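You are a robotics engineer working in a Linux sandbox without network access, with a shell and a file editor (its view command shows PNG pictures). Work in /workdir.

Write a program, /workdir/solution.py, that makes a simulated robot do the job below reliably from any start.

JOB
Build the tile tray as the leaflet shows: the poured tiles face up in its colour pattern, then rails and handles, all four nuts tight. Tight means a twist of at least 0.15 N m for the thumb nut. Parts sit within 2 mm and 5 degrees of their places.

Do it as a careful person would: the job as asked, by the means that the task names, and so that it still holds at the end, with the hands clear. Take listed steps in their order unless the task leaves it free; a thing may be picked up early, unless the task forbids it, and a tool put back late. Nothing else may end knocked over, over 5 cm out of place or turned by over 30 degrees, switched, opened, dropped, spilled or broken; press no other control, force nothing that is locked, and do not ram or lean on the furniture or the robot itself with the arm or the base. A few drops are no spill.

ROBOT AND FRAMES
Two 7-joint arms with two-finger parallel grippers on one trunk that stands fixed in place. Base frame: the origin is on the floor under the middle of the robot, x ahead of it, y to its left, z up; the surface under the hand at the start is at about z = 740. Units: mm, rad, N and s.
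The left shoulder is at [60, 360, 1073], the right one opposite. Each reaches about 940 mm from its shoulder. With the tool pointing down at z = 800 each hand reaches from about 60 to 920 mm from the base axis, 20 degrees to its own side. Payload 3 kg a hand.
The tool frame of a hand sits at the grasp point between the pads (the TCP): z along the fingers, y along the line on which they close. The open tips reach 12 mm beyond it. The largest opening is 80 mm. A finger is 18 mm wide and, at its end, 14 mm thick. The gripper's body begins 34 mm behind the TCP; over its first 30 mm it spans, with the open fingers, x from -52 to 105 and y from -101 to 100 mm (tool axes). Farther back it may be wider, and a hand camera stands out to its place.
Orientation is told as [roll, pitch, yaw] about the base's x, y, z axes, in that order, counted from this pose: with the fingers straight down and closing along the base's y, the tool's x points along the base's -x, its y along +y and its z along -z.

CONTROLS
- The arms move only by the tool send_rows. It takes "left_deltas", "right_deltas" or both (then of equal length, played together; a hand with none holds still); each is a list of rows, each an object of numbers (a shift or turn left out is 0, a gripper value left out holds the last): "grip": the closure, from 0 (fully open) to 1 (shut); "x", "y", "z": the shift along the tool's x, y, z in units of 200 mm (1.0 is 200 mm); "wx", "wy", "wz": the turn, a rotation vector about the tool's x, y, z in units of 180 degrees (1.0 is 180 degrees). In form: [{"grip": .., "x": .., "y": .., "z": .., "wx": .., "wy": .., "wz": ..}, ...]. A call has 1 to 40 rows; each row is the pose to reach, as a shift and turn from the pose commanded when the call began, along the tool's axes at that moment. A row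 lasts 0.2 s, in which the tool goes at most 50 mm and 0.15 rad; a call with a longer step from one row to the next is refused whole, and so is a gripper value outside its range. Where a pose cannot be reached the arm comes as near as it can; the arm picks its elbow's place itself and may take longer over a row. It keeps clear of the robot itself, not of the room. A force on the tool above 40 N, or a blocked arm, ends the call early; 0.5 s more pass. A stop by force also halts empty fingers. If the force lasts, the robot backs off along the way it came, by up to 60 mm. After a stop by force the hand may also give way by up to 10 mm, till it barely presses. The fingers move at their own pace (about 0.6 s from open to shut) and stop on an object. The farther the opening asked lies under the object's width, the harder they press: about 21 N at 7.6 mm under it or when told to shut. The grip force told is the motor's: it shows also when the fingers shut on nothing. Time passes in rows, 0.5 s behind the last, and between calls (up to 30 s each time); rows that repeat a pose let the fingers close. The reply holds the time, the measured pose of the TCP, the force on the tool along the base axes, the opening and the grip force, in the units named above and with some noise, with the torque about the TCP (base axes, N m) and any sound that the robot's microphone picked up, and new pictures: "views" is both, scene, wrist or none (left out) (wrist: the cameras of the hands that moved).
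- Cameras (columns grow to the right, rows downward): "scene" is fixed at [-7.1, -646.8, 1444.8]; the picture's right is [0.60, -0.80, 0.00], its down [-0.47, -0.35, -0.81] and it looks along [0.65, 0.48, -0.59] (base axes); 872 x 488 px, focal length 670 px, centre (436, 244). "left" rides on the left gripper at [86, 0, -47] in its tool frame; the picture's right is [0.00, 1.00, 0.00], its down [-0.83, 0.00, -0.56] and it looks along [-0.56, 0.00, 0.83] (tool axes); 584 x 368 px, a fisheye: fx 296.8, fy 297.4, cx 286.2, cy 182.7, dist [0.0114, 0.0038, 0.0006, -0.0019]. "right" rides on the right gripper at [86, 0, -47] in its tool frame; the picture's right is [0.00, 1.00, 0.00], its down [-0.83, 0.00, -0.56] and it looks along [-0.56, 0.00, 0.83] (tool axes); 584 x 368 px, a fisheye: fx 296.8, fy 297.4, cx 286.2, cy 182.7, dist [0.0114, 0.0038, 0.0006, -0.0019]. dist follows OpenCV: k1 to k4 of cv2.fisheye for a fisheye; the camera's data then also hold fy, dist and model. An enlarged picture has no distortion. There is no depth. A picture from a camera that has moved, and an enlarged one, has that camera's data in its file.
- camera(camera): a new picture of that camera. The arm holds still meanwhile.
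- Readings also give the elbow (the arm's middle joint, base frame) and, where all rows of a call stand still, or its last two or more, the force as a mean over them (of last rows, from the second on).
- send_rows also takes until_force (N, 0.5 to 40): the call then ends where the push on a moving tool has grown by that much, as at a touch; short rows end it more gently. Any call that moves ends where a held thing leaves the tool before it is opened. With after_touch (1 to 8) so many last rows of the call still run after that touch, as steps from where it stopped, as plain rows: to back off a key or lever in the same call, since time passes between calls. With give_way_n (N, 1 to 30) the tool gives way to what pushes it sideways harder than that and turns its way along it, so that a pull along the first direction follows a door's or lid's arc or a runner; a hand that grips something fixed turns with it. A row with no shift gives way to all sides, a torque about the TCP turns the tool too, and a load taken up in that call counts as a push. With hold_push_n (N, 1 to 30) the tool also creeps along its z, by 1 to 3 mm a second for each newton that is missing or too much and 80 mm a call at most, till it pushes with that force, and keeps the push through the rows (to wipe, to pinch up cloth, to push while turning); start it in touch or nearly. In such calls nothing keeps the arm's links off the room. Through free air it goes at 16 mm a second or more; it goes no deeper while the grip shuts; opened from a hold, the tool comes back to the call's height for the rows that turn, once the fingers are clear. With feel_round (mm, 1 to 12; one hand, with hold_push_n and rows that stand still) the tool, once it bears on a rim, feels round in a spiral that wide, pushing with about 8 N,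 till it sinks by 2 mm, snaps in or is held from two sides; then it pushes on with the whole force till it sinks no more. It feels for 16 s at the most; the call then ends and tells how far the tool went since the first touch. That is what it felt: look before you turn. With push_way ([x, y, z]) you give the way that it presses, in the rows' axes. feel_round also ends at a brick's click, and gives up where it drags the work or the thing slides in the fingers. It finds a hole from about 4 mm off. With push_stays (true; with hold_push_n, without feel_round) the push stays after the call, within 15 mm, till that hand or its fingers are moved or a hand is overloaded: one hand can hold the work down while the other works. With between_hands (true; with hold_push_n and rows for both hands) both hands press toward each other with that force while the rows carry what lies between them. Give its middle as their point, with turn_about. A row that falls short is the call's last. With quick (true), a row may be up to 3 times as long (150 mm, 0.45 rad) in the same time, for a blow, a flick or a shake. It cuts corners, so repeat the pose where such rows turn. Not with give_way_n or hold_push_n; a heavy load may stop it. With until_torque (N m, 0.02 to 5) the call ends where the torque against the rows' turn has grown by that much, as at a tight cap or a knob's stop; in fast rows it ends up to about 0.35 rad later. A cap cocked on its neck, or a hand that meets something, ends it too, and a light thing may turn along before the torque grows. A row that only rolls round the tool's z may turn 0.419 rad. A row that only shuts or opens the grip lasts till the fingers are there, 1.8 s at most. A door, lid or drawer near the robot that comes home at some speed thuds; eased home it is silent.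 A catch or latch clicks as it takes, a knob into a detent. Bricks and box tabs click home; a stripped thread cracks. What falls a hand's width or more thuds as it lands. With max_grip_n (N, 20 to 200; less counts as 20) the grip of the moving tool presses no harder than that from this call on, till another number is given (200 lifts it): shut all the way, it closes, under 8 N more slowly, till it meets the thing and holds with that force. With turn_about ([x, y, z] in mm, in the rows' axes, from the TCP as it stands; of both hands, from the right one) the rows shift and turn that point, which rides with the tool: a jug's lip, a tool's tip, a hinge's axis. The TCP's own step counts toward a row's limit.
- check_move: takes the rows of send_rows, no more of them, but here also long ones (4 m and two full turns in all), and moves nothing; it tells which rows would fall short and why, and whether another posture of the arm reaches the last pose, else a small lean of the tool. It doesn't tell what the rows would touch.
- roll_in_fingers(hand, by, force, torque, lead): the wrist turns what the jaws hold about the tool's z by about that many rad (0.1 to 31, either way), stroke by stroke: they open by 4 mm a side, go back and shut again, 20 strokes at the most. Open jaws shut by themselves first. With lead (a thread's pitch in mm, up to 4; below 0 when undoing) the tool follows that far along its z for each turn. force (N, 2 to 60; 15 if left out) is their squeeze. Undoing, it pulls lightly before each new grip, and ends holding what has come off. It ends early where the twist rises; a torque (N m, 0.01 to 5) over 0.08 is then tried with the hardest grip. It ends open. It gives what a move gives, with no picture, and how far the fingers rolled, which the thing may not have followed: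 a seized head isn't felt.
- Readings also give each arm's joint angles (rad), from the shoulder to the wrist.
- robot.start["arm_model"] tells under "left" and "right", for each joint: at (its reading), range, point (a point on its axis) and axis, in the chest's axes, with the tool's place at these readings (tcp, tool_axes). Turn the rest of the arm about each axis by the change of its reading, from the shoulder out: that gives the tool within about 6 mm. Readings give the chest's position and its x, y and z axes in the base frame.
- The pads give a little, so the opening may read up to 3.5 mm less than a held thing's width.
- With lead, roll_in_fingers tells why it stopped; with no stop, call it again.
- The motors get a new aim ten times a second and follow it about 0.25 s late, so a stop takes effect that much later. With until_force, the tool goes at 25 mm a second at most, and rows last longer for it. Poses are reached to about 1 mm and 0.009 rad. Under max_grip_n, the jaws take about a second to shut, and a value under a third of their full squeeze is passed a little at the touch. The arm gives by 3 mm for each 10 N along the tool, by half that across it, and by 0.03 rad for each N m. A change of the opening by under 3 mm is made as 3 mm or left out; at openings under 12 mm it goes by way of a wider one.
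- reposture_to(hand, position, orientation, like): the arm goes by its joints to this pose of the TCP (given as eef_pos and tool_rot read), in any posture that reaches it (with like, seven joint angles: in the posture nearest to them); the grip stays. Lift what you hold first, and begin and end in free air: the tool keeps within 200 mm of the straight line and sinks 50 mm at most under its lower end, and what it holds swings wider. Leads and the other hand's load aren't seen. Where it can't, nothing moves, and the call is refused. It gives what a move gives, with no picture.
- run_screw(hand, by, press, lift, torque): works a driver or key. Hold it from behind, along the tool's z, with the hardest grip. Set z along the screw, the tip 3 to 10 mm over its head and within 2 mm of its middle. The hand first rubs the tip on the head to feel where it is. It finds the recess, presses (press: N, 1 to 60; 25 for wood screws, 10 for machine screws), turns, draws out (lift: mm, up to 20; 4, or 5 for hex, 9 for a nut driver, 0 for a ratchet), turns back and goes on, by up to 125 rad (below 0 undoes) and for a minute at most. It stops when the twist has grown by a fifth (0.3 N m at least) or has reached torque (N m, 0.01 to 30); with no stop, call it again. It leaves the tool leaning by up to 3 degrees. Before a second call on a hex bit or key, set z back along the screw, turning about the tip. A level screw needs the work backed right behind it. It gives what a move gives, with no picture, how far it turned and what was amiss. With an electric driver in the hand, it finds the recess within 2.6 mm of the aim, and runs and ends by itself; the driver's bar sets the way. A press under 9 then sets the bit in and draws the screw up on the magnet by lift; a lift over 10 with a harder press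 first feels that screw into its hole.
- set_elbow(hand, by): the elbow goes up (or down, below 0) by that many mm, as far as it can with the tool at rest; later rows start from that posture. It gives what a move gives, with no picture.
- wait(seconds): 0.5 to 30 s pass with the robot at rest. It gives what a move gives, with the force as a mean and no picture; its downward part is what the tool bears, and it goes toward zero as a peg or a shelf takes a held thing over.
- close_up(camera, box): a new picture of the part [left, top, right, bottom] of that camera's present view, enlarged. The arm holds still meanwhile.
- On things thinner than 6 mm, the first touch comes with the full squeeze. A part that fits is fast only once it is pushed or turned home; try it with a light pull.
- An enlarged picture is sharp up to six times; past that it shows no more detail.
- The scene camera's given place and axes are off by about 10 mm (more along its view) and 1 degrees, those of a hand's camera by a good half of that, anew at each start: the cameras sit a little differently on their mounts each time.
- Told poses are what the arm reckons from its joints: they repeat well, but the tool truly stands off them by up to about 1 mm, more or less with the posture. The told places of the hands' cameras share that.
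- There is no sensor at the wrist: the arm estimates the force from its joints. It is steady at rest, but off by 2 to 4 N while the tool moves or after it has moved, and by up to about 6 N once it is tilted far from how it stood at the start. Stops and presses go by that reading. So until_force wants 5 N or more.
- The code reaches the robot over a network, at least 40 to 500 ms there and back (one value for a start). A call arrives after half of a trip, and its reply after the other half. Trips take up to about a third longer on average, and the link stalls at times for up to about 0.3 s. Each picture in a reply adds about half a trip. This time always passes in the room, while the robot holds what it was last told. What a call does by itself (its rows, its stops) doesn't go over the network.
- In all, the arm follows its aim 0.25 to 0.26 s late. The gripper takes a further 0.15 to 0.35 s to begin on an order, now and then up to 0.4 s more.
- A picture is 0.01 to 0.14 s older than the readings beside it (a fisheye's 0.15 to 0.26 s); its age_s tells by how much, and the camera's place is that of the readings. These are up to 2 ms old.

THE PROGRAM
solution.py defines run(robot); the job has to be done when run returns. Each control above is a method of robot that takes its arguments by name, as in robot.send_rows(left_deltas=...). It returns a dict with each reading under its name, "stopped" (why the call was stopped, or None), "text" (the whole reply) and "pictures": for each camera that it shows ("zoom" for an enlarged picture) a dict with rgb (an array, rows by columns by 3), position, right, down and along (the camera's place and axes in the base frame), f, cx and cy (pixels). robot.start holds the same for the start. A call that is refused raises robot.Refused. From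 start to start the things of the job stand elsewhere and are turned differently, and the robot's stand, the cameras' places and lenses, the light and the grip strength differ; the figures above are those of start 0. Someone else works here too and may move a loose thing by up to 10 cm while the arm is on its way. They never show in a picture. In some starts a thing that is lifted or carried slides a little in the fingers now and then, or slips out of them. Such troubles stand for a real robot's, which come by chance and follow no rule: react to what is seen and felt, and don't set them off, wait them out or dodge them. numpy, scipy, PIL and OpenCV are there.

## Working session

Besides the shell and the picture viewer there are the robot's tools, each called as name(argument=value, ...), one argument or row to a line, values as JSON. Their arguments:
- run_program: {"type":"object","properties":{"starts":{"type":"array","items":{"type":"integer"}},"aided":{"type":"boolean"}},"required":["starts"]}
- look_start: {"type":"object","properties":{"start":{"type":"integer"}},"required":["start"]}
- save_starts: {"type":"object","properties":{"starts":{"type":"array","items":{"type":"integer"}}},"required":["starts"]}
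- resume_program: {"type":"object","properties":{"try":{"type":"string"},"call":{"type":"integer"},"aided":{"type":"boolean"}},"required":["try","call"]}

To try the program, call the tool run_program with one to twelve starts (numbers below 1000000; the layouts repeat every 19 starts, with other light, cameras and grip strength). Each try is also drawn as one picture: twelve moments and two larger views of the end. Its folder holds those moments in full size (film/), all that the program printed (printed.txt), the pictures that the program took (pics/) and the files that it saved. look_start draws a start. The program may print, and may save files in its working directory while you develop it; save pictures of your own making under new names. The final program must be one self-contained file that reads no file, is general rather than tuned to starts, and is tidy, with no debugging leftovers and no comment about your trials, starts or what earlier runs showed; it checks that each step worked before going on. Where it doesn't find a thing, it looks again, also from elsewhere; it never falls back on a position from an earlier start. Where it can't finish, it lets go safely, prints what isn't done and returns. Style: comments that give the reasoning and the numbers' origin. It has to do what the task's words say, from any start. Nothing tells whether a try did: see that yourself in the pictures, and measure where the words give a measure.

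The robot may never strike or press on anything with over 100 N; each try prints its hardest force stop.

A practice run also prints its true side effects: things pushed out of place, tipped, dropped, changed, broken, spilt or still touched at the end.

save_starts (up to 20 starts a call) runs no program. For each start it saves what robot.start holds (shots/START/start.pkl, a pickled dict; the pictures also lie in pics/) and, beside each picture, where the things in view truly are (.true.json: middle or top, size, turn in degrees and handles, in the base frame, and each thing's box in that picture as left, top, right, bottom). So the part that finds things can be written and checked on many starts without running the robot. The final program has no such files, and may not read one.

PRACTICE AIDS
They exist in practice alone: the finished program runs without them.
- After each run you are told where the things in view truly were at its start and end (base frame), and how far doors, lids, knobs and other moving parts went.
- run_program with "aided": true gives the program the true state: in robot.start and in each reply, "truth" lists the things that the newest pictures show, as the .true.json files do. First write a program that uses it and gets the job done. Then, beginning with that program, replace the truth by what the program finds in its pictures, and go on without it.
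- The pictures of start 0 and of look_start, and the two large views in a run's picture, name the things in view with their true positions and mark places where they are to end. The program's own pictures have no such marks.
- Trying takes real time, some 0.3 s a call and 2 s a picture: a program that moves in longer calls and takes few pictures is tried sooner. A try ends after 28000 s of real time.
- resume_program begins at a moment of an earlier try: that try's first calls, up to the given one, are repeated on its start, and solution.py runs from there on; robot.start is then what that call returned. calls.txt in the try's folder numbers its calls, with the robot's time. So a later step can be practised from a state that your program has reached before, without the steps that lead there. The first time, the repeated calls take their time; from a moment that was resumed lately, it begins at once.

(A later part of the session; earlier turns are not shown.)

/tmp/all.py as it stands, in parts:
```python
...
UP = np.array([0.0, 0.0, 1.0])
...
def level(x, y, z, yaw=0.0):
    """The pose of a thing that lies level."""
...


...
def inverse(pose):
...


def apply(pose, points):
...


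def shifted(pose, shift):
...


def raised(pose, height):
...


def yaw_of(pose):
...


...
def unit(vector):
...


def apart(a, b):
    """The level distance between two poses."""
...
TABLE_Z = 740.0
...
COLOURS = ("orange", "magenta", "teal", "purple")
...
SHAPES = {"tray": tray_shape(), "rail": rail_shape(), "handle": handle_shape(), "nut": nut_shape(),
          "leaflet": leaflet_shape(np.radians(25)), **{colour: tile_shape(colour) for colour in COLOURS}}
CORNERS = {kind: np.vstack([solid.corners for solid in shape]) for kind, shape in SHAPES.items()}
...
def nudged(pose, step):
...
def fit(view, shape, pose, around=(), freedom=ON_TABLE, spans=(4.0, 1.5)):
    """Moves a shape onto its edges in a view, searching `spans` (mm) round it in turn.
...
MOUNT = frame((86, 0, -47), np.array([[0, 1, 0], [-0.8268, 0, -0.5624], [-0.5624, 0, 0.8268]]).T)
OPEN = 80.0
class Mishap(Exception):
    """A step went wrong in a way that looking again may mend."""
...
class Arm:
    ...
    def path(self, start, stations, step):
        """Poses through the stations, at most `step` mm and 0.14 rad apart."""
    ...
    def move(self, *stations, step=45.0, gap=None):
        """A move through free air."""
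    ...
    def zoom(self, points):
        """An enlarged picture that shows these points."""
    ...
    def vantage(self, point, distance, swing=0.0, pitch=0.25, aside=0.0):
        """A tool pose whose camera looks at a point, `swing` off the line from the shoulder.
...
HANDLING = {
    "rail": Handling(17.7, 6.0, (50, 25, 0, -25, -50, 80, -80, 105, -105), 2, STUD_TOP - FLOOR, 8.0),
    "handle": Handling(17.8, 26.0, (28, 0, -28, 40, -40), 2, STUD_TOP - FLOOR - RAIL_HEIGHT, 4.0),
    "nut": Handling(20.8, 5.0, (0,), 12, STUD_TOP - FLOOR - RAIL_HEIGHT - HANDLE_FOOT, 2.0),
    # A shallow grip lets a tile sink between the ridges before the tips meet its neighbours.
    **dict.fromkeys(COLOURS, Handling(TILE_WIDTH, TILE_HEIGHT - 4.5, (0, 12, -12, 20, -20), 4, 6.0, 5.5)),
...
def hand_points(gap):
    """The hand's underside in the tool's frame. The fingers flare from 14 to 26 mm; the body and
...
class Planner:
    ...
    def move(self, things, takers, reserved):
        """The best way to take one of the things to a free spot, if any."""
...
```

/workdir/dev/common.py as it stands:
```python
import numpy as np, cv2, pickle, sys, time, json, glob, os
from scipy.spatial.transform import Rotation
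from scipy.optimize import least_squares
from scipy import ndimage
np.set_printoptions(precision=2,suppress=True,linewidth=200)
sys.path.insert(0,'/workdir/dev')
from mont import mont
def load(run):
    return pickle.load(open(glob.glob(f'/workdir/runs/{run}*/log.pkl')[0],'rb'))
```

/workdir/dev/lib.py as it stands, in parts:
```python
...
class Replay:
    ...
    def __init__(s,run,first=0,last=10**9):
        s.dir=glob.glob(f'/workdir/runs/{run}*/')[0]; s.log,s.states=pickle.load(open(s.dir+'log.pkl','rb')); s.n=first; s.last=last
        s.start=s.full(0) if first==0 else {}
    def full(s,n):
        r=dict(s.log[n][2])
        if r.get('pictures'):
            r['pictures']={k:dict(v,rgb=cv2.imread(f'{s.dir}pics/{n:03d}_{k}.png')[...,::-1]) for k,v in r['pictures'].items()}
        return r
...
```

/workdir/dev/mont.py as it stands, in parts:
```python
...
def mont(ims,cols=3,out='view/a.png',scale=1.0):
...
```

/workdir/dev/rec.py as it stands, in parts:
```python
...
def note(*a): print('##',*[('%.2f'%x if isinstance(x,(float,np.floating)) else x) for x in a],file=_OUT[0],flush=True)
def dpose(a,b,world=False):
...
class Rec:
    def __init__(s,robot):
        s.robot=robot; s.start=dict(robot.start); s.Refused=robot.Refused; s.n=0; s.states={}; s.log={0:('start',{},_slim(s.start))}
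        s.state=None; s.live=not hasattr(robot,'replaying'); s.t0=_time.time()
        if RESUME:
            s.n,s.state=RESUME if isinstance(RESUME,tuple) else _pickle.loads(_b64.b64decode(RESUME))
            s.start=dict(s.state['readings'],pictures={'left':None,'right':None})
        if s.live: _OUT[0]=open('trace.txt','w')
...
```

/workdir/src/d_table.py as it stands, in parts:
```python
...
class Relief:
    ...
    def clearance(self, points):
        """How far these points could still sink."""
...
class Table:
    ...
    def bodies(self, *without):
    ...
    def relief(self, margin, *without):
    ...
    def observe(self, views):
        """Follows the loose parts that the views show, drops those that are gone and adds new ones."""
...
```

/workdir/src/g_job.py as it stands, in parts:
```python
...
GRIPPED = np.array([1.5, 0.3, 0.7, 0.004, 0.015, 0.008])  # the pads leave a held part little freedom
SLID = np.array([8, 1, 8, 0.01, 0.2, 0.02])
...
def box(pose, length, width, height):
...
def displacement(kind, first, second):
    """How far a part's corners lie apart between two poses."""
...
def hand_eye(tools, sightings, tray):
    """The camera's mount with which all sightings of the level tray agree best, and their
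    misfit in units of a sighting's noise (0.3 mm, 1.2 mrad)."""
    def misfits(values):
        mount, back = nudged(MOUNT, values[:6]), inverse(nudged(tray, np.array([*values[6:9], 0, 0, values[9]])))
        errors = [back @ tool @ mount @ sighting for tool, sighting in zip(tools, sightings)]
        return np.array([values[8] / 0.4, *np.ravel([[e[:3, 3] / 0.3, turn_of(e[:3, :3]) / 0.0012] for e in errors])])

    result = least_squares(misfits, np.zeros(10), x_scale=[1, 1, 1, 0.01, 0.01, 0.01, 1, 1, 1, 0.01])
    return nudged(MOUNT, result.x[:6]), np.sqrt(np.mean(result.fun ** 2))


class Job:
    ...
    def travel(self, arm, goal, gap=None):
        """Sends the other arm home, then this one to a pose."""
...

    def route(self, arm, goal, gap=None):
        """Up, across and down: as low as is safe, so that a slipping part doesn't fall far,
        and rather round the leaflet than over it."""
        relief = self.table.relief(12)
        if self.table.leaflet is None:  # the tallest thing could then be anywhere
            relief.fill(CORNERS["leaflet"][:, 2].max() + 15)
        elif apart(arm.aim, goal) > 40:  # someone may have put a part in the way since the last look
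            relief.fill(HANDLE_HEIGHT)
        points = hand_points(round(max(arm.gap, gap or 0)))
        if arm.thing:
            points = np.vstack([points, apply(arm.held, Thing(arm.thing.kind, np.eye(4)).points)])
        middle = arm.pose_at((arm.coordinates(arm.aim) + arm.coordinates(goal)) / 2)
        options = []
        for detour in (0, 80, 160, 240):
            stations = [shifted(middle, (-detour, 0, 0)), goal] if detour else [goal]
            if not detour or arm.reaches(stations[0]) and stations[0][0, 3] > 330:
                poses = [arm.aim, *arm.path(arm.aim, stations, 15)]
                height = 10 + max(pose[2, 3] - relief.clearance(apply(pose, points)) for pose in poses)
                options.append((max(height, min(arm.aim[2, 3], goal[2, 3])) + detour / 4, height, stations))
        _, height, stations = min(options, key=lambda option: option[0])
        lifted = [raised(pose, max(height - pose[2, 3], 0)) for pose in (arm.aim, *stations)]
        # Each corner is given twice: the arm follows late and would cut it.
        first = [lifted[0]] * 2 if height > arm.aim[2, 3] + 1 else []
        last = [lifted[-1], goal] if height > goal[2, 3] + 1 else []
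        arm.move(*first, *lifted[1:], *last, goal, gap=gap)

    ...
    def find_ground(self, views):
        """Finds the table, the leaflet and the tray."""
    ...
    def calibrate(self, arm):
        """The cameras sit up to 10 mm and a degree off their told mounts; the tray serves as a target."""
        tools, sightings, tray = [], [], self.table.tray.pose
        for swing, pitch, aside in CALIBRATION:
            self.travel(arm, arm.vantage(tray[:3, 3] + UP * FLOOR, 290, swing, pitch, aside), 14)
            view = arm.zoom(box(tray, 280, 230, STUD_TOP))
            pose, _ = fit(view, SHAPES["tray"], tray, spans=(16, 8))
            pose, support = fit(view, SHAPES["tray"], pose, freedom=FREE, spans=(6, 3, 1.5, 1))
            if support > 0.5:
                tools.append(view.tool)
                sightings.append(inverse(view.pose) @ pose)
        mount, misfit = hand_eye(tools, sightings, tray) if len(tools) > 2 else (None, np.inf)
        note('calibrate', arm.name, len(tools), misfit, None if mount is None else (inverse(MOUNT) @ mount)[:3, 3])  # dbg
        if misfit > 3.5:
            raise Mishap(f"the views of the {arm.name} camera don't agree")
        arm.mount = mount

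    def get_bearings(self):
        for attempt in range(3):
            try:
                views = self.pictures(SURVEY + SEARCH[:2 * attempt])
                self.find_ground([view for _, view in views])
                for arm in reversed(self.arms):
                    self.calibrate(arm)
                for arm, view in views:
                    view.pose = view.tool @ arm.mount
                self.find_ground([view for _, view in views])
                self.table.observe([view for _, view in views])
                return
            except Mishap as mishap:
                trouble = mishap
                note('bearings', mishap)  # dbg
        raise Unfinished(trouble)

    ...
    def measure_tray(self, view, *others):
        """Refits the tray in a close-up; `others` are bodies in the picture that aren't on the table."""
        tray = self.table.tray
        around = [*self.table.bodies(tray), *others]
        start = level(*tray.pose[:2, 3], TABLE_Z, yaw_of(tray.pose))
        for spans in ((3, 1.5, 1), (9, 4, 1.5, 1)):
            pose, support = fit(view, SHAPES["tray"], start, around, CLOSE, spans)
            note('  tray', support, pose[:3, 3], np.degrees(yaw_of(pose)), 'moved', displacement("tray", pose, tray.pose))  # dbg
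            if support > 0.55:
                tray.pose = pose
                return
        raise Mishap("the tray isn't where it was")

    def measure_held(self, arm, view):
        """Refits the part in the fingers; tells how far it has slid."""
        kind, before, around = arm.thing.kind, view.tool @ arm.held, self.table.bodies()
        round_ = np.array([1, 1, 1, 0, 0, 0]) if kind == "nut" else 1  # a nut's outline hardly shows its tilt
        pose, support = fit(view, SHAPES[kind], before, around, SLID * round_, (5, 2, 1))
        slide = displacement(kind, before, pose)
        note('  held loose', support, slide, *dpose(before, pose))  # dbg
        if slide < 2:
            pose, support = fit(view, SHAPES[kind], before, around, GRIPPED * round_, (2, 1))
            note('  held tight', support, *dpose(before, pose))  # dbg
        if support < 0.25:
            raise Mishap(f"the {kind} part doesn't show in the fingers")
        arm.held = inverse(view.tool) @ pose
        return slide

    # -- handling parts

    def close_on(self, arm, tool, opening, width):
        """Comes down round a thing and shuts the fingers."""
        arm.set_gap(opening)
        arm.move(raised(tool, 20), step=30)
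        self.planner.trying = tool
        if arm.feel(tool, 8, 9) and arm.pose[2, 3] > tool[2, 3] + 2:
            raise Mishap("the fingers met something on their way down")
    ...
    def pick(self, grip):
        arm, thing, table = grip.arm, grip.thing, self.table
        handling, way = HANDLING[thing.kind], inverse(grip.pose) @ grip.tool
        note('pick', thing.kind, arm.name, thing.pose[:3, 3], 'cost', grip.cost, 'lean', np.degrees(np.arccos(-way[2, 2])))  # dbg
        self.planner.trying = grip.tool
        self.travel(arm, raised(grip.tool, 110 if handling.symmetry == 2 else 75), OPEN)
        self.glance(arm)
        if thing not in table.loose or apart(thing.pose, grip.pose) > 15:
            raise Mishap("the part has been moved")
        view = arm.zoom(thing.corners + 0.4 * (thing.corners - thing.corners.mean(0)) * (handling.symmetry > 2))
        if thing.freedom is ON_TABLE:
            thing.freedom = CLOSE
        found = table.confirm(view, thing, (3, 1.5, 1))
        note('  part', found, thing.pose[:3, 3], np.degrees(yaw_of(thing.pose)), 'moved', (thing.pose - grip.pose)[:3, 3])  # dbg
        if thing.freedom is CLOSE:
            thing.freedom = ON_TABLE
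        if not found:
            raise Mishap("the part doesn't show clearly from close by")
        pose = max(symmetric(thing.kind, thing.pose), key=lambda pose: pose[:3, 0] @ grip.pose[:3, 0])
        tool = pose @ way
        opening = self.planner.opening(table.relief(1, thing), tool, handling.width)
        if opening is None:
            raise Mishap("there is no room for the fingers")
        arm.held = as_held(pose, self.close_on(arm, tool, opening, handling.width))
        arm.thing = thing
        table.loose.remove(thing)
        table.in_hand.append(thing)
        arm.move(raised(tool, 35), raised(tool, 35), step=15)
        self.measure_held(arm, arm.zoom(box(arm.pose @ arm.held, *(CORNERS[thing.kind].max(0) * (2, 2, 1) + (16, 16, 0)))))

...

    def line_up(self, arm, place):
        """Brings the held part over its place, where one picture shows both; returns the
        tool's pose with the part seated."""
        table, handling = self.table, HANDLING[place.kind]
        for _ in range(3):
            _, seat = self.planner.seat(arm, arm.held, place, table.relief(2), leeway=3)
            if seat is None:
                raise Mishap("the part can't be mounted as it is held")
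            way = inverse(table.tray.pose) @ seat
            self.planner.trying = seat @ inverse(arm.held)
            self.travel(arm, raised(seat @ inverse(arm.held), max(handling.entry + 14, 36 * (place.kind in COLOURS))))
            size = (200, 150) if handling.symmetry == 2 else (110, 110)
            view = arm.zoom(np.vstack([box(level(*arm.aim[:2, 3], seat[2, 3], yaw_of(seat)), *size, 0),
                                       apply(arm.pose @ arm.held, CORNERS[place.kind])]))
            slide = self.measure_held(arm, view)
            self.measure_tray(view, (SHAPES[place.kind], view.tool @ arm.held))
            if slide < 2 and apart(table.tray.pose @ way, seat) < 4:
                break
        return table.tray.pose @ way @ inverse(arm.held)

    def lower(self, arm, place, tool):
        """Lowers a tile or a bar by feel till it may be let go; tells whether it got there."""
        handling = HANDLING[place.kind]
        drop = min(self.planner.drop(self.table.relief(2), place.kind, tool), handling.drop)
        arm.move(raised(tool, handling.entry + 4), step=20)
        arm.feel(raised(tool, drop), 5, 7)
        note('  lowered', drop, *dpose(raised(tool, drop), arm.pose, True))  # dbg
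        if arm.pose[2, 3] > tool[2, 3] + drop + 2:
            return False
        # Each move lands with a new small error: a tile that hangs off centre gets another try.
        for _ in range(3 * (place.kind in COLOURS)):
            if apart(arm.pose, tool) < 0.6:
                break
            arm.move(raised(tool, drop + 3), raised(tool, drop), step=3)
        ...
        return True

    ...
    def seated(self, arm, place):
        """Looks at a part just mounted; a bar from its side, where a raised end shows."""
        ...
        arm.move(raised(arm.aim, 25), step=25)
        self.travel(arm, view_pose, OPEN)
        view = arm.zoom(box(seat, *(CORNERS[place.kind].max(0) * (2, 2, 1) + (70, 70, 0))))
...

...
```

run_program(
  starts=[133],
)

```text
start 133: the program ran to its end; ended at 718 s after 578 calls; force stops 0; side effects: none; picture: runs/015_start133/film.png
truly, at the start (base frame, mm): tray base middle [635.0, 30.0, 760.0], turned 85.0 degrees; poured tile middle [640.0, 378.0, 744.0], turned 14.0 degrees; poured tile middle [797.0, 369.0, 744.0], turned -32.0 degrees; poured tile middle [475.0, 525.0, 744.0], turned -27.0 degrees; poured tile middle [776.0, 272.0, 744.0], turned 26.0 degrees; poured tile middle [538.0, 256.0, 744.0], turned 136.0 degrees; poured tile middle [470.0, 413.0, 744.0], turned -130.0 degrees; poured tile middle [467.0, -2.0, 744.0], turned 30.0 degrees; poured tile middle [572.0, 450.0, 744.0], turned 171.0 degrees; poured tile middle [692.0, 565.0, 744.0], turned 84.0 degrees; poured tile middle [666.0, 494.0, 744.0], turned -83.0 degrees; poured tile middle [556.0, 340.0, 744.0], turned -103.0 degrees; poured tile middle [696.0, 260.0, 744.0], turned -92.0 degrees; side rail middle [731.0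, -406.0, 748.0], turned 90.0 degrees; tray handle middle [564.0, -237.0, 758.0], turned -90.0 degrees; side rail middle [625.0, -202.0, 748.0], turned 0.0 degrees
truly, at the end (base frame, mm): tray base middle [625.0, 41.0, 760.0], turned 95.0 degrees; poured tile middle [671.0, 125.0, 756.0], turned -85.0 degrees; poured tile middle [618.0, 121.0, 756.0], turned 4.0 degrees; poured tile middle [680.0, 19.0, 756.0], turned -176.0 degrees; poured tile middle [565.0, 116.0, 756.0], turned -86.0 degrees; poured tile middle [574.0, 10.0, 756.0], turned -175.0 degrees; poured tile middle [626.0, 14.0, 756.0], turned 95.0 degrees; poured tile middle [570.0, 64.0, 756.0], turned 95.0 degrees; poured tile middle [676.0, 72.0, 756.0], turned -175.0 degrees; poured tile middle [684.0, -34.0, 756.0], turned 95.0 degrees; poured tile middle [622.0, 67.0, 756.0], turned -176.0 degrees; poured tile middle [631.0, -38.0, 756.0], turned -85.0 degrees; poured tile middle [578.0, -42.0, 756.0], turned -175.0 degrees; side rail middle [463.0, 31.0, 748.0], turned 92.0 degrees; tray handle middle [564.0, -237.0, 758.0], turned -90.0 degrees; side rail middle [625.0, -202.0, 748.0], turned 0.0 degrees
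72 0.22 [ 0.01 -0.09 -0.01] [ 0.  1. -1.]
##   held tight 0.72 [ 0.03 -0.01  0.01] [0. 1. 0.]
##   tray 0.36 [622.81  40.66 740.63] 94.69 moved 2.84
##   tray 0.34 [623.14  40.77 740.58] 94.78 moved 2.74
mishap at 12 rail the tray isn't where it was
## !!! MISHAP the tray isn't where it was
## set down rail [460.  40. 740.]
## survey True {}
## checkpoint 507 real 590
## pick rail left [458.1   38.74 740.  ] cost 3.32 lean 0.00
##   part True [459.26  40.09 739.96] 89.67 moved [ 1.16  1.35 -0.04]
##   held loose 0.68 1.59 [-0.22  0.11 -0.25] [-0. 10. -2.]
##   held tight 0.68 [-0.16  0.04  0.08] [-0.  5. -2.]
##   held loose 0.49 4.31 [-4.28  0.05  0.4 ] [-0. -0.  0.]
##   tray 0.61 [622.67  41.77 740.51] 94.90 moved 3.12
##   held loose 0.55 2.77 [-1.9   0.02  0.8 ] [-0. -8.  0.]
##   tray 0.68 [626.29  41.39 739.96] 94.26 moved 5.36
##   held loose 0.65 0.13 [-0.08  0.03  0.03] [-0. -0.  0.]
##   held tight 0.65 [-0.08  0.01  0.  ] [-0. -0. -0.]
##   tray 0.78 [622.94  41.72 740.75] 94.60 moved 4.33
##   lowered 4.45 [ 0.73 -0.03 24.78] [-4. -3.  4.]
##   held loose 0.58 0.76 [-0.45 -0.    0.09] [ 0. -3. -1.]
##   held tight 0.58 [-0.46  0.01 -0.01] [-0. -1. -1.]
##   tray 0.62 [623.4   42.   740.26] 94.54 moved 0.87
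##   lowered 4.38 [ 0.35  0.17 25.26] [ 2. -3. -3.]
##   held loose 0.58 0.36 [ 0.17 -0.   -0.  ] [ 0. -2. -1.]
##   held tight 0.58 [ 0.14  0.   -0.02] [-0. -1. -0.]
##   tray 0.64 [624.41  41.92 740.35] 94.40 moved 1.37
##   lowered 4.33 [ 0.09  0.1  25.06] [-2.  0.  2.]
##   held loose 0.60 0.82 [ 0.11 -0.04  0.17] [ 0. -5. -0.]
##   held tight 0.59 [ 0.06 -0.01 -0.03] [ 0. -1.  0.]
##   tray 0.72 [624.33  41.94 740.34] 94.40 moved 0.09
##   lowered 4.26 [-0.04 -0.77 24.66] [-2.  0.  2.]
mishap at 12 rail the part won't go into its place
## !!! MISHAP the part won't go into its place
## set down rail [460.  40. 740.]
## survey True {}
## checkpoint 562 real 648
## pick rail right [457.99  31.77 740.  ] cost 4.40 lean 0.00
##   part True [460.21  34.23 739.94] -89.88 moved [ 2.22  2.46 -0.06]
mishap at 12 rail stopped in row 4 (right hand): the held thing left the tool; the commanded pose is now the measured one
## !!! MISHAP stopped in row 4 (right hand): the held thing left the tool; the commanded pose is now the measured one
Not finished, since stopped in row 4 (right hand): the held thing left the tool; the commanded pose is now the measured one. Still to be mounted: {'rail': 2, 'handle': 2, 'nut': 4}
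## set down rail [460.  20. 740.]
```

```bash
cd /workdir; sed -i "s/s.live=not hasattr(robot,'replaying')/s.live=type(robot).__name__!='Replay'/" dev/rec.py; wc -l runs/015*/printed.txt; head -52 runs/015*/printed.txt | cut -c1-130; grep -h 'seated\|MISHAP' runs/015*/printed.txt | cut -c1-120
```

```text
283 runs/015_start133/printed.txt
## calibrate right 4 1.77 [0.01 0.05 2.57]
## calibrate left 4 1.30 [ 0.83 -0.64  2.19]
## === PLACE 0 orange
## checkpoint 32 real 39
## pick orange left [695.62 259.31 740.  ] cost 0.17 lean 0.00
##   part True [695.07 259.98 739.72] -2.18 moved [-0.55  0.67 -0.28]
##   held loose 0.90 0.62 [0.46 0.22 0.1 ] [ 1.  2. -2.]
##   held tight 0.86 [0.56 0.07 0.04] [ 0.  1. -1.]
##   held loose 0.93 0.16 [ 0.05  0.12 -0.02] [ 1. -2. -0.]
##   held tight 0.92 [0.01 0.05 0.  ] [ 0. -1. -1.]
##   tray 0.94 [635.3   28.9  740.36] 84.33 moved 3.15
##   lowered 3.09 [ 0.06 -0.2  -0.19] [ 4. -0. -0.]
##   tray 0.87 [634.95  30.03 739.73] 84.86 moved 2.71
##   seated 0.91 2.20 [-1.21 -0.09 -1.38] [-0. 13. -8.]
## === PLACE 1 magenta
## checkpoint 49 real 60
## tray move [620.  40. 740.] 96.32 []
##   tray 0.91 [634.66  31.02 739.98] 84.80 moved 1.22
##   tray 0.90 [624.38  41.91 739.7 ] 94.46 moved 5.61
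## checkpoint 61 real 75
## pick magenta left [537.66 254.73 740.  ] cost 0.36 lean 0.00
##   part True [537.39 255.81 739.67] 45.50 moved [-0.27  1.08 -0.33]
##   held loose 0.93 0.84 [0.53 0.27 0.31] [-1. -9.  2.]
##   held tight 0.91 [0.57 0.06 0.21] [-0. -6.  1.]
##   held loose 0.87 0.43 [-0.22  0.17  0.24] [-1. -2.  1.]
##   held tight 0.85 [-0.07  0.05  0.1 ] [-0. -2.  0.]
##   tray 0.99 [624.78  41.34 739.91] 94.37 moved 0.99
##   lowered 2.80 [0.39 0.14 1.27] [ 1. -2.  0.]
##   tray 0.92 [624.59  41.25 739.88] 94.40 moved 0.31
##   seated 0.84 1.58 [-0.78 -0.14 -1.03] [-3. 11.  1.]
## === PLACE 2 teal
## checkpoint 78 real 96
## pick teal left [467.82  -1.25 740.  ] cost 0.13 lean 0.00
##   part True [466.05  -1.77 739.77] 30.27 moved [-1.76 -0.51 -0.23]
##   held loose 0.87 0.79 [ 0.64  0.21 -0.13] [ 0. -4. -3.]
##   held tight 0.85 [ 0.42  0.06 -0.  ] [ 0. -1. -1.]
##   held loose 0.95 0.21 [-0.1   0.11  0.02] [ 0.  2. -2.]
##   held tight 0.94 [-0.02  0.03 -0.02] [ 0.  1. -1.]
##   tray 0.92 [624.35  41.49 740.  ] 94.40 moved 0.37
##   lowered 2.49 [ 0.34 -0.55  0.26] [2. 1. 5.]
##   again [ 0.24 -0.65 -0.04] [2. 1. 4.]
##   again [ 0.54 -0.25  0.16] [ 2.  1. -3.]
##   tray 0.98 [624.19  40.96 739.93] 94.38 moved 0.61
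##   seated 0.91 1.29 [-0.42 -0.39 -0.9 ] [3. 9. 1.]
## === PLACE 3 purple
## checkpoint 97 real 118
## pick purple left [773.59 272.62 740.  ] cost 0.32 lean 0.00
##   part True [775.64 272.91 739.69] 25.82 moved [ 2.05  0.29 -0.31]
##   held loose 0.90 0.76 [ 0.66  0.33 -0.11] [-1. -4.  0.]
##   held tight 0.85 [0.39 0.06 0.06] [-0. -1.  0.]
##   held loose 0.98 0.20 [-0.03  0.15 -0.03] [-1.  0.  1.]
##   held tight 0.95 [-0.02  0.05 -0.03] [-0.  0.  0.]
##   seated 0.91 2.20 [-1.21 -0.09 -1.38] [-0. 13. -8.]
##   seated 0.84 1.58 [-0.78 -0.14 -1.03] [-3. 11.  1.]
##   seated 0.91 1.29 [-0.42 -0.39 -0.9 ] [3. 9. 1.]
##   seated 0.94 1.43 [-0.65 -0.06 -0.92] [-1. 13. -5.]
## !!! MISHAP the fingers met something on their way down
##   seated 0.88 1.41 [-0.69 -0.02 -0.94] [-1. 11.  1.]
##   seated 0.89 1.64 [-0.94 -0.23 -1.09] [-1.  7.  4.]
##   seated 0.93 1.83 [-1.19 -0.28 -1.06] [-3. 10. -0.]
##   seated 0.89 1.56 [-0.4  -0.32 -1.04] [-6. 12.  4.]
##   seated 0.95 1.89 [-1.18  0.45 -0.96] [-5. 13.  2.]
##   seated 0.94 1.77 [-1.05 -0.17 -1.1 ] [-5. 10. -1.]
##   seated 0.83 1.45 [-0.97 -0.24 -0.65] [-3. 10.  5.]
##   seated 0.88 1.55 [-0.81 -0.04 -0.89] [ 1. 17.  4.]
## !!! MISHAP the tray isn't where it was
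## !!! MISHAP the tray isn't where it was
## !!! MISHAP the tray isn't where it was
## !!! MISHAP the tray isn't where it was
## !!! MISHAP the tray isn't where it was
## !!! MISHAP the tray isn't where it was
## !!! MISHAP the tray isn't where it was
## !!! MISHAP the part won't go into its place
## !!! MISHAP stopped in row 4 (right hand): the held thing left the tool; the commanded pose is now the measured one
```

View /workdir/runs/015_start133/film.png

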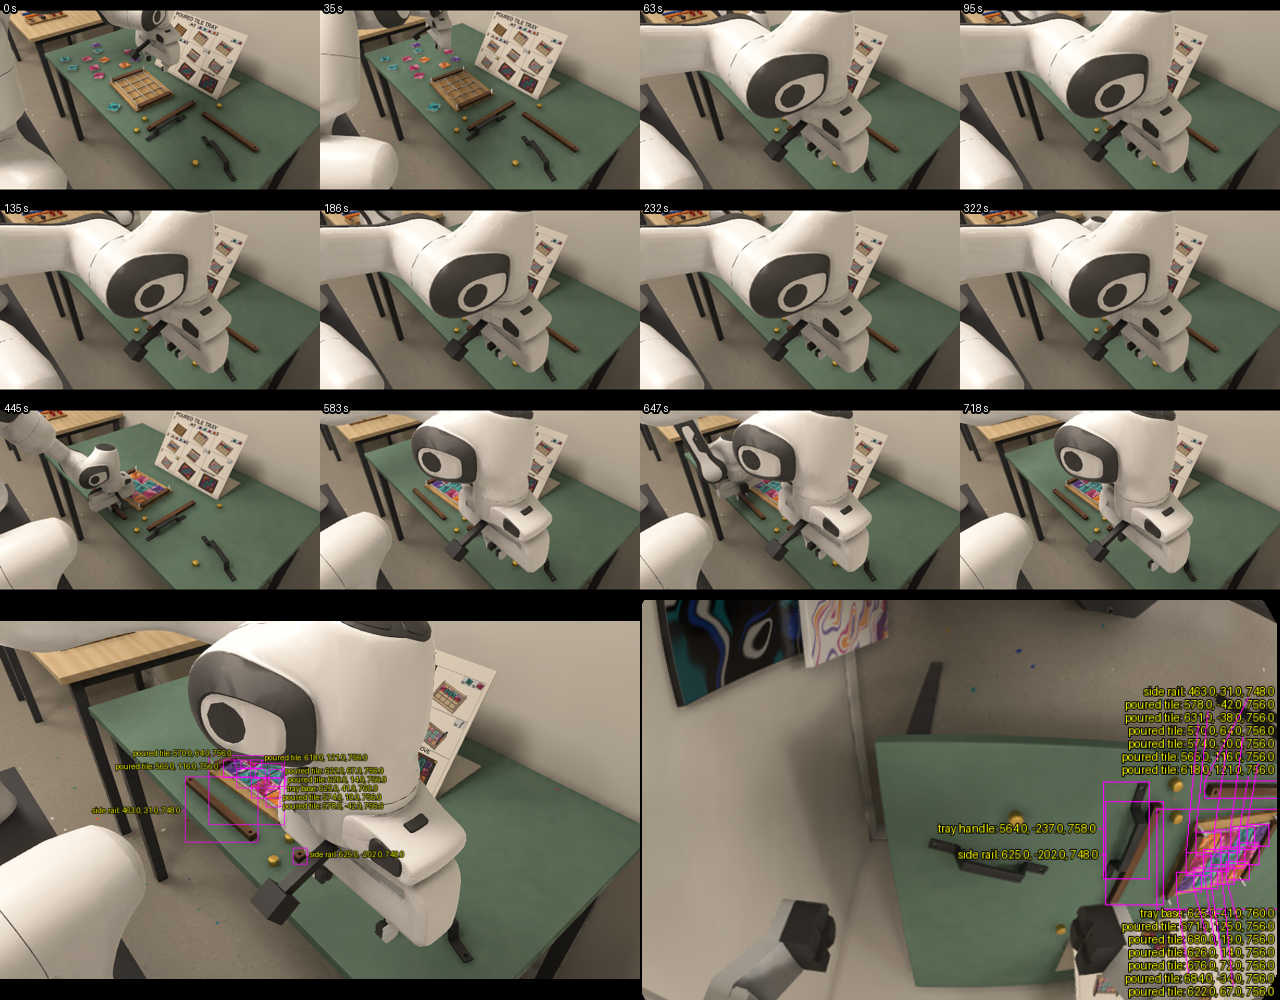

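```bash
cd /workdir; sed -n '/PLACE 12/,$p' runs/015*/printed.txt | head -14 | cut -c1-120; grep -B8 'fingers met' runs/015*/printed.txt | head -8| cut -c1-120; ls runs/015*/pics | grep 'zoom.png' | sed 's/_zoom.png//' | tr '\n' ' ' | cut -c 200-
```

```text
## === PLACE 12 rail
## checkpoint 275 real 318
## pick rail right [ 731.67 -404.77  740.  ] cost 0.55 lean 0.00
##   part True [ 731.26 -404.38  739.96] 90.16 moved [-0.41  0.39 -0.04]
##   held loose 0.80 1.53 [-0.03 -0.09 -0.49] [ 0.  8. -1.]
##   held tight 0.78 [ 0.03 -0.01  0.02] [0. 3. 0.]
##   held loose 0.47 3.53 [-3.51 -0.09 -0.01] [ 0.  2. -0.]
##   tray 0.42 [623.6   41.12 740.87] 94.84 moved 2.50
##   tray 0.41 [623.61  41.12 740.86] 94.84 moved 2.50
mishap at 12 rail the tray isn't where it was
## !!! MISHAP the tray isn't where it was
## set down rail [460.  40. 740.]
## survey True {}
## checkpoint 309 real 353
##   tray 0.70 [623.54  40.86 739.98] 94.04 moved 1.57
##   lowered 2.26 [-0.11 -0.24  1.19] [-1. -3. -2.]
##   tray 0.77 [624.02  41.13 740.12] 94.43 moved 1.67
##   seated 0.94 1.43 [-0.65 -0.06 -0.92] [-1. 13. -5.]
## === PLACE 4 magenta
## checkpoint 114 real 140
## pick magenta left [555.32 340.14 740.  ] cost 0.23 lean 0.00
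##   part True [555.79 339.84 739.66] 76.30 moved [ 0.47 -0.3  -0.34]
 271 278 281 287 289 296 299 305 308 314 318 325 327 353 360 362 388 395 397 423 429 431 457 464 466 492 498 500 526 532 534 560 567 569 571 573 578 583 588 617 
```

```bash
cd /workdir; python3 - <<'E'
s=open('dev/lib.py').read()
s=s.replace("        s.start=s.full(0) if first==0 else {}\n","""        files=sorted((f for f in glob.glob(s.dir+'pics/*.png') if not os.path.basename(f).startswith('000')),key=lambda f:int(os.path.basename(f).split('_')[0]))
        ns=[n for n,(a,b,r) in sorted(s.log.items()) if n and not isinstance(r,str) and r.get('pictures')]
        s.files=dict(zip(ns,files[len(files)-len(ns):]))
        s.start=s.full(0) if first==0 else {}
""").replace("cv2.imread(f'{s.dir}pics/{n:03d}_{k}.png')","cv2.imread(s.files[n] if n else f'{s.dir}pics/000_{k}.png')")
open('dev/lib.py','w').write(s)
E
cd runs/015*/pics; python3 /workdir/dev/mont.py 2>/dev/null; cd /workdir; python3 -c "
import sys; sys.path.insert(0,'dev')
from mont import mont
mont([f'runs/015_start133/pics/{n}_zoom.png' for n in (287,289,296,299,305,308,325,327)],4,scale=0.55)"
```

```text
(no output)
```

View /workdir/view/a.png

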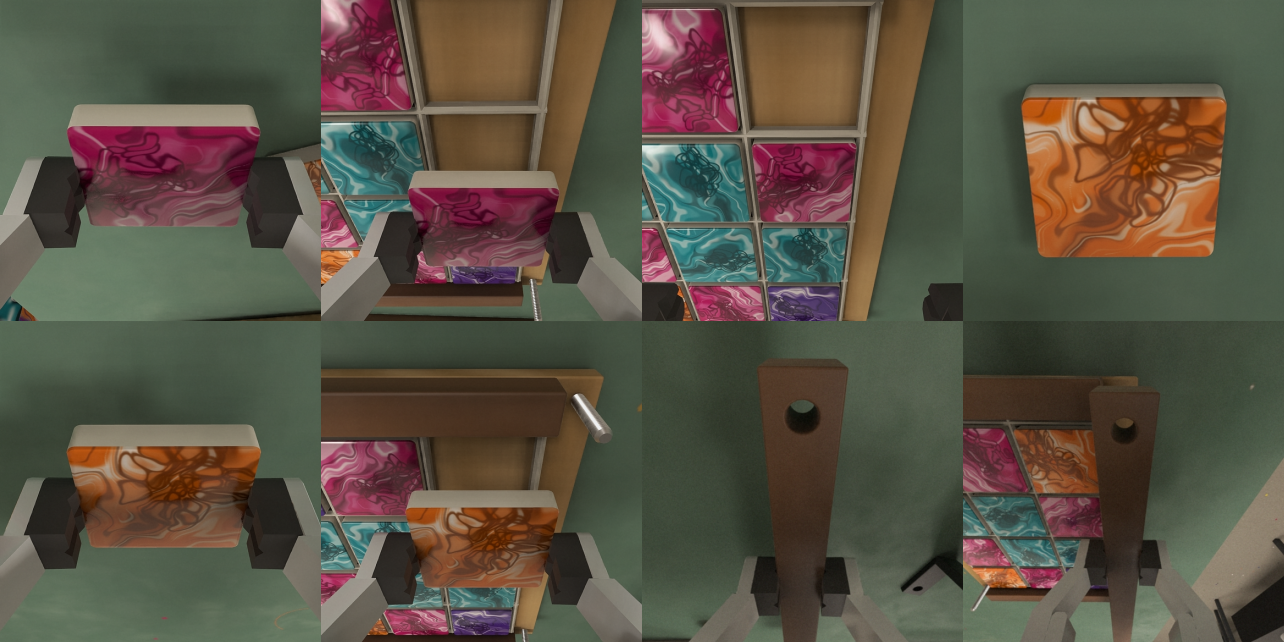

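```bash
cd /workdir; python3 - <<'E'
s=open('src/g_job.py').read()
i=s.index('    def measure_held'); j=s.index('    # -- handling parts')
s=s[:i]+'''    def measure_held(self, arm, view):
        """Refits the part in the fingers; tells whether it has slid."""
        shape, before, around = SHAPES[arm.thing.kind], view.tool @ arm.held, self.table.bodies()
        axes = np.array([1, 1, 1, 0, 0, 0]) if arm.thing.kind == "nut" else 1  # its outline hardly shows a tilt
        pose, support = fit(view, shape, before, around, GRIPPED * axes, (1.5, 1))
        other, other_support = fit(view, shape, before, around, SLID * axes, (6, 3, 1.5, 1))
        note('  held', support, *dpose(before, pose), 'loose', other_support, *dpose(before, other))  # dbg
        slid = displacement(arm.thing.kind, pose, other) > 1.5 and other_support > support + 0.06
        if max(support, other_support) < 0.25:
            raise Mishap("the part doesn't show in the fingers")
        arm.held = inverse(view.tool) @ (other if slid else pose)
        return slid

'''+s[j:]
i=s.index('    def line_up'); j=s.index('    def lower')
s=s[:i]+'''    def line_up(self, arm, place):
        """Brings the held part to where one picture shows both it and its place; returns the
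        tool's pose with the part seated. A bar would hide its studs, so it waits beside the tray."""
        table, handling = self.table, HANDLING[place.kind]
        is_bar = handling.symmetry == 2
        for _ in range(3):
            _, seat = self.planner.seat(arm, arm.held, place, table.relief(2), leeway=3)
            if seat is None:
                raise Mishap("the part can't be mounted as it is held")
            way, tool = inverse(table.tray.pose) @ seat, seat @ inverse(arm.held)
            outward = unit(seat[:3, 3] - apply(table.tray.pose, UP * place.z))
            self.planner.trying = tool
            self.hover(arm, shifted(tool, outward * 35 * is_bar + UP * (36 if place.kind in COLOURS else handling.entry + 14)))
            size = (200, 150) if is_bar else (110, 110)
            view = arm.zoom(np.vstack([box(level(*tool[:2, 3], seat[2, 3], yaw_of(seat)), *size, 0),
                                       apply(arm.pose @ arm.held, CORNERS[place.kind])]))
            slid = self.measure_held(arm, view)
            self.measure_tray(view, (SHAPES[place.kind], view.tool @ arm.held))
            if not slid and apart(table.tray.pose @ way, seat) < 6:
                break
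        return table.tray.pose @ way @ inverse(arm.held)

'''+s[j:]
s=s.replace('''    def route(self, arm, goal, gap=None):''','''    def hover(self, arm, goal, gap=None):
        """Goes to a pose, or as much higher as the hand needs there."""
        points = apply(goal, hand_points(round(gap or arm.gap)))
        self.travel(arm, raised(goal, max(5 - self.table.relief(5).clearance(points), 0)), gap)

    def route(self, arm, goal, gap=None):''')
s=s.replace("        arm.move(raised(tool, handling.entry + 4), step=20)\n","        arm.move(raised(tool, handling.entry + 10), raised(tool, handling.entry + 10), raised(tool, handling.entry + 4), step=20)\n")
s=s.replace("self.travel(arm, raised(grip.tool, 110 if","self.hover(arm, raised(grip.tool, 110 if").replace("self.travel(arm, view_pose, OPEN)","self.hover(arm, view_pose, OPEN)")
s=s.replace("self.travel(arm, arm.vantage(","self.hover(arm, arm.vantage(")
s=s.replace('''    return nudged(MOUNT, result.x[:6]), np.sqrt(np.mean(result.fun ** 2))''','''    return nudged(MOUNT, result.x[:6]), nudged(tray, np.array([*result.x[6:9], 0, 0, result.x[9]])), np.sqrt(np.mean(result.fun ** 2))''')
s=s.replace('''        mount, misfit = hand_eye(tools, sightings, tray) if len(tools) > 2 else (None, np.inf)
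        note('calibrate', arm.name, len(tools), misfit, None if mount is None else (inverse(MOUNT) @ mount)[:3, 3])  # dbg
''','''        if len(tools) < 3:
            raise Mishap(f"the {arm.name} camera doesn't show the tray clearly")
        mount, tray, misfit = hand_eye(tools, sightings, level(*tray[:2, 3], TABLE_Z, yaw_of(tray)))
        note('calibrate', arm.name, len(tools), misfit, (inverse(MOUNT) @ mount)[:3, 3], tray[:3, 3])  # dbg
''').replace("        arm.mount = mount\n","        arm.mount, self.table.tray.pose = mount, tray\n")
s=s.replace('''                self.find_ground([view for _, view in views])
                self.table.observe(''','''                tray = self.table.tray
                self.find_ground([view for _, view in views])
                self.table.tray = tray
                self.table.observe(''')
s=s.replace("            if support > 0.55:\n                tray.pose","            if support > 0.4:\n                tray.pose")
open('src/g_job.py','w').write(s)
E
python3 dev/build.py
```

```text
(no output)
```

run_program(
  starts=[134,137,139],
)

```text
start 134: the program ran to its end; ended at 323 s after 225 calls; force stops 0; side effects: tr tile2 is still touched; picture: runs/016_start134/film.png
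truly, at the start (base frame, mm): tray base middle [733.0, 77.0, 760.0], turned -96.0 degrees; poured tile middle [904.0, 465.0, 744.0], turned 84.0 degrees; poured tile middle [638.0, 285.0, 744.0], turned 120.0 degrees; poured tile middle [531.0, 9.0, 744.0], turned -149.0 degrees; poured tile middle [557.0, 336.0, 744.0], turned -7.0 degrees; poured tile middle [563.0, 203.0, 744.0], turned 173.0 degrees; poured tile middle [534.0, 549.0, 744.0], turned -59.0 degrees; poured tile middle [865.0, 282.0, 744.0], turned -175.0 degrees; poured tile middle [636.0, 524.0, 744.0], turned -129.0 degrees; poured tile middle [844.0, 367.0, 744.0], turned -52.0 degrees; poured tile middle [709.0, 373.0, 744.0], turned 46.0 degrees; poured tile middle [785.0, 273.0, 744.0], turned -78.0 degrees; poured tile middle [761.0, 543.0, 744.0], turned 132.0 degrees; side rail middle [667.0, -113.0, 748.0], turned 0.0 degrees; tray handle middle [599.0, -217.0, 758.0], turned -94.0 degrees; side rail middle [675.0, -152.0, 748.0], turned 0.0 degrees
truly, at the end (base frame, mm): tray base middle [670.0, 80.0, 760.0], turned -109.0 degrees; poured tile middle [904.0, 465.0, 744.0], turned 84.0 degrees; poured tile middle [645.0, 4.0, 756.0], turned -19.0 degrees; poured tile middle [671.0, 14.0, 974.0], turned -115.0 degrees; poured tile middle [646.0, 172.0, 756.0], turned -19.0 degrees; poured tile middle [612.0, 72.0, 756.0], turned 161.0 degrees; poured tile middle [534.0, 549.0, 744.0], turned -59.0 degrees; poured tile middle [865.0, 282.0, 744.0], turned -175.0 degrees; poured tile middle [636.0, 524.0, 744.0], turned -129.0 degrees; poured tile middle [844.0, 367.0, 744.0], turned -52.0 degrees; poured tile middle [629.0, 122.0, 756.0], turned -109.0 degrees; poured tile middle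 [785.0, 273.0, 744.0], turned -78.0 degrees; poured tile middle [594.0, 22.0, 756.0], turned -19.0 degrees; side rail middle [667.0, -113.0, 748.0], turned 0.0 degrees; tray handle middle [599.0, -217.0, 758.0], turned -94.0 degrees; side rail middle [675.0, -152.0, 748.0], turned 0.0 degrees
mishap at 0 orange the fingers shut to 0.0 mm on a thing 48.0 mm wide
mishap at 5 teal the right arm fell short
mishap at 5 teal the right arm fell short
mishap at 5 teal the right arm fell short
mishap at 5 teal the right arm fell short
mishap at 5 teal the right arm fell short
mishap at 5 teal the right arm fell short
mishap at 5 teal the right arm fell short
mishap at 5 teal the right arm fell short
mishap at 5 teal the right arm fell short
Not finished, since the right arm fell short. Still to be mounted: {'teal': 3, 'magenta': 2, 'purple': 1, 'orange': 1, 'rail': 2, 'handle': 2, 'nut': 4}
The right hand couldn't be put away: the right arm fell short

start 137: the program ran to its end; ended at 1784 s after 902 calls; force stops 0; side effects: none; picture: runs/016_start137/film.png
truly, at the start (base frame, mm): tray base middle [695.0, 80.0, 760.0], turned -90.0 degrees; poured tile middle [872.0, 422.0, 744.0], turned -165.0 degrees; poured tile middle [567.0, 308.0, 744.0], turned -82.0 degrees; poured tile middle [662.0, 399.0, 744.0], turned -41.0 degrees; poured tile middle [807.0, 523.0, 744.0], turned -1.0 degrees; poured tile middle [520.0, 68.0, 744.0], turned -69.0 degrees; poured tile middle [767.0, 256.0, 744.0], turned 83.0 degrees; poured tile middle [540.0, 156.0, 744.0], turned 75.0 degrees; poured tile middle [533.0, 408.0, 744.0], turned 83.0 degrees; poured tile middle [798.0, 337.0, 744.0], turned -170.0 degrees; poured tile middle [593.0,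 555.0, 744.0], turned 65.0 degrees; poured tile middle [649.0, 302.0, 744.0], turned 98.0 degrees; poured tile middle [746.0, 415.0, 744.0], turned 79.0 degrees; side rail middle [874.0, 131.0, 748.0], turned 84.0 degrees; tray handle middle [695.0, -455.0, 758.0], turned -51.0 degrees; side rail middle [623.0, -132.0, 748.0], turned 2.0 degrees
truly, at the end (base frame, mm): tray base middle [678.0, 80.0, 760.0], turned -101.0 degrees; poured tile middle [745.0, 148.0, 756.0], turned 79.0 degrees; poured tile middle [693.0, 158.0, 756.0], turned 169.0 degrees; poured tile middle [683.0, 106.0, 756.0], turned 169.0 degrees; poured tile middle [715.0, -8.0, 756.0], turned -101.0 degrees; poured tile middle [621.0, 64.0, 756.0], turned -11.0 degrees; poured tile middle [673.0, 54.0, 756.0], turned 79.0 degrees; poured tile middle [631.0, 116.0, 756.0], turned -11.0 degrees; poured tile middle [735.0, 96.0, 756.0], turned 79.0 degrees; poured tile middle [641.0, 168.0, 756.0], turned 79.0 degrees; poured tile middle [725.0, 44.0, 756.0], turned 79.0 degrees; poured tile middle [662.0, 2.0, 756.0], turned -11.0 degrees; poured tile middle [611.0, 12.0, 756.0], turned 79.0 degrees; side rail middle [770.0, 63.0, 760.0], turned 79.0 degrees; tray handle middle [655.0, -37.0, 786.0], turned -101.0 degrees; side rail middle [587.0, 98.0, 760.0], turned -101.0 degrees
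mishap at 0 orange the fingers shut to 0.0 mm on a thing 48.0 mm wide
mishap at 12 rail the tray isn't where it was
mishap at 17 nut the tray isn't where it was
mishap at 17 nut the part won't go into its place
mishap at 17 nut the part won't go into its place
mishap at 17 nut the part won't go into its place
mishap at 17 nut the tray isn't where it was
mishap at 17 nut the tray isn't where it was
mishap at 17 nut the part won't go into its place
mishap at 17 nut the part won't go into its place
mishap at 17 nut the tray isn't where it was
Not finished, since the tray isn't where it was. Still to be mounted: {'nut': 3}

start 139: the program ran to its end; ended at 673 s after 520 calls; force stops 0; side effects: tr handle1 is still touched; picture: runs/016_start139/film.png
truly, at the start (base frame, mm): tray base middle [789.0, 19.0, 760.0], turned -84.0 degrees; poured tile middle [819.0, 474.0, 744.0], turned -98.0 degrees; poured tile middle [821.0, 231.0, 744.0], turned -124.0 degrees; poured tile middle [723.0, 233.0, 744.0], turned 49.0 degrees; poured tile middle [807.0, 347.0, 744.0], turned -9.0 degrees; poured tile middle [663.0, 318.0, 744.0], turned -172.0 degrees; poured tile middle [567.0, 319.0, 744.0], turned 166.0 degrees; poured tile middle [578.0, 161.0, 744.0], turned -34.0 degrees; poured tile middle [742.0, 562.0, 744.0], turned -89.0 degrees; poured tile middle [576.0, 536.0, 744.0], turned -107.0 degrees; poured tile middle [591.0, 454.0, 744.0], turned -179.0 degrees; poured tile middle [733.0, 406.0, 744.0], turned 105.0 degrees; poured tile middle [885.0, 368.0, 744.0], turned -155.0 degrees; side rail middle [781.0, -179.0, 748.0], turned 15.0 degrees; tray handle middle [684.0, -503.0, 758.0], turned 94.0 degrees; side rail middle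 [574.0, -35.0, 748.0], turned -103.0 degrees
truly, at the end (base frame, mm): tray base middle [659.0, -20.0, 760.0], turned -83.0 degrees; poured tile middle [616.0, -105.0, 756.0], turned -83.0 degrees; poured tile middle [709.0, 12.0, 756.0], turned -83.0 degrees; poured tile middle [656.0, 6.0, 756.0], turned 97.0 degrees; poured tile middle [597.0, 53.0, 756.0], turned 7.0 degrees; poured tile middle [609.0, -52.0, 756.0], turned 97.0 degrees; poured tile middle [715.0, -40.0, 756.0], turned -174.0 degrees; poured tile middle [662.0, -46.0, 756.0], turned -84.0 degrees; poured tile middle [650.0, 59.0, 756.0], turned -174.0 degrees; poured tile middle [721.0, -93.0, 756.0], turned -84.0 degrees; poured tile middle [603.0, 1.0, 756.0], turned 97.0 degrees; poured tile middle [668.0, -99.0, 756.0], turned 7.0 degrees; poured tile middle [703.0, 65.0, 756.0], turned 96.0 degrees; side rail middle [752.0, -9.0, 760.0], turned -83.0 degrees; tray handle middle [673.0, -138.0, 786.0], turned 97.0 degrees; side rail middle [567.0, -30.0, 760.0], turned -83.0 degrees
mishap at 2 teal stopped in row 4 (left hand): the held thing left the tool; the commanded pose is now the measured one
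mishap at 11 orange stopped in row 15 (left hand): the held thing left the tool; the commanded pose is now the measured one
mishap at 12 rail the tray isn't where it was
mishap at 13 rail the tray isn't where it was
mishap at 15 handle the right arm fell short
mishap at 15 handle the right arm fell short
mishap at 15 handle the right arm fell short
mishap at 15 handle the right arm fell short
mishap at 15 handle the right arm fell short
mishap at 15 handle the right arm fell short
mishap at 15 handle the right arm fell short
mishap at 15 handle the right arm fell short
mishap at 15 handle the right arm fell short
Not finished, since the right arm fell short. Still to be mounted: {'handle': 1, 'nut': 4}
The right hand couldn't be put away: the right arm fell short
```

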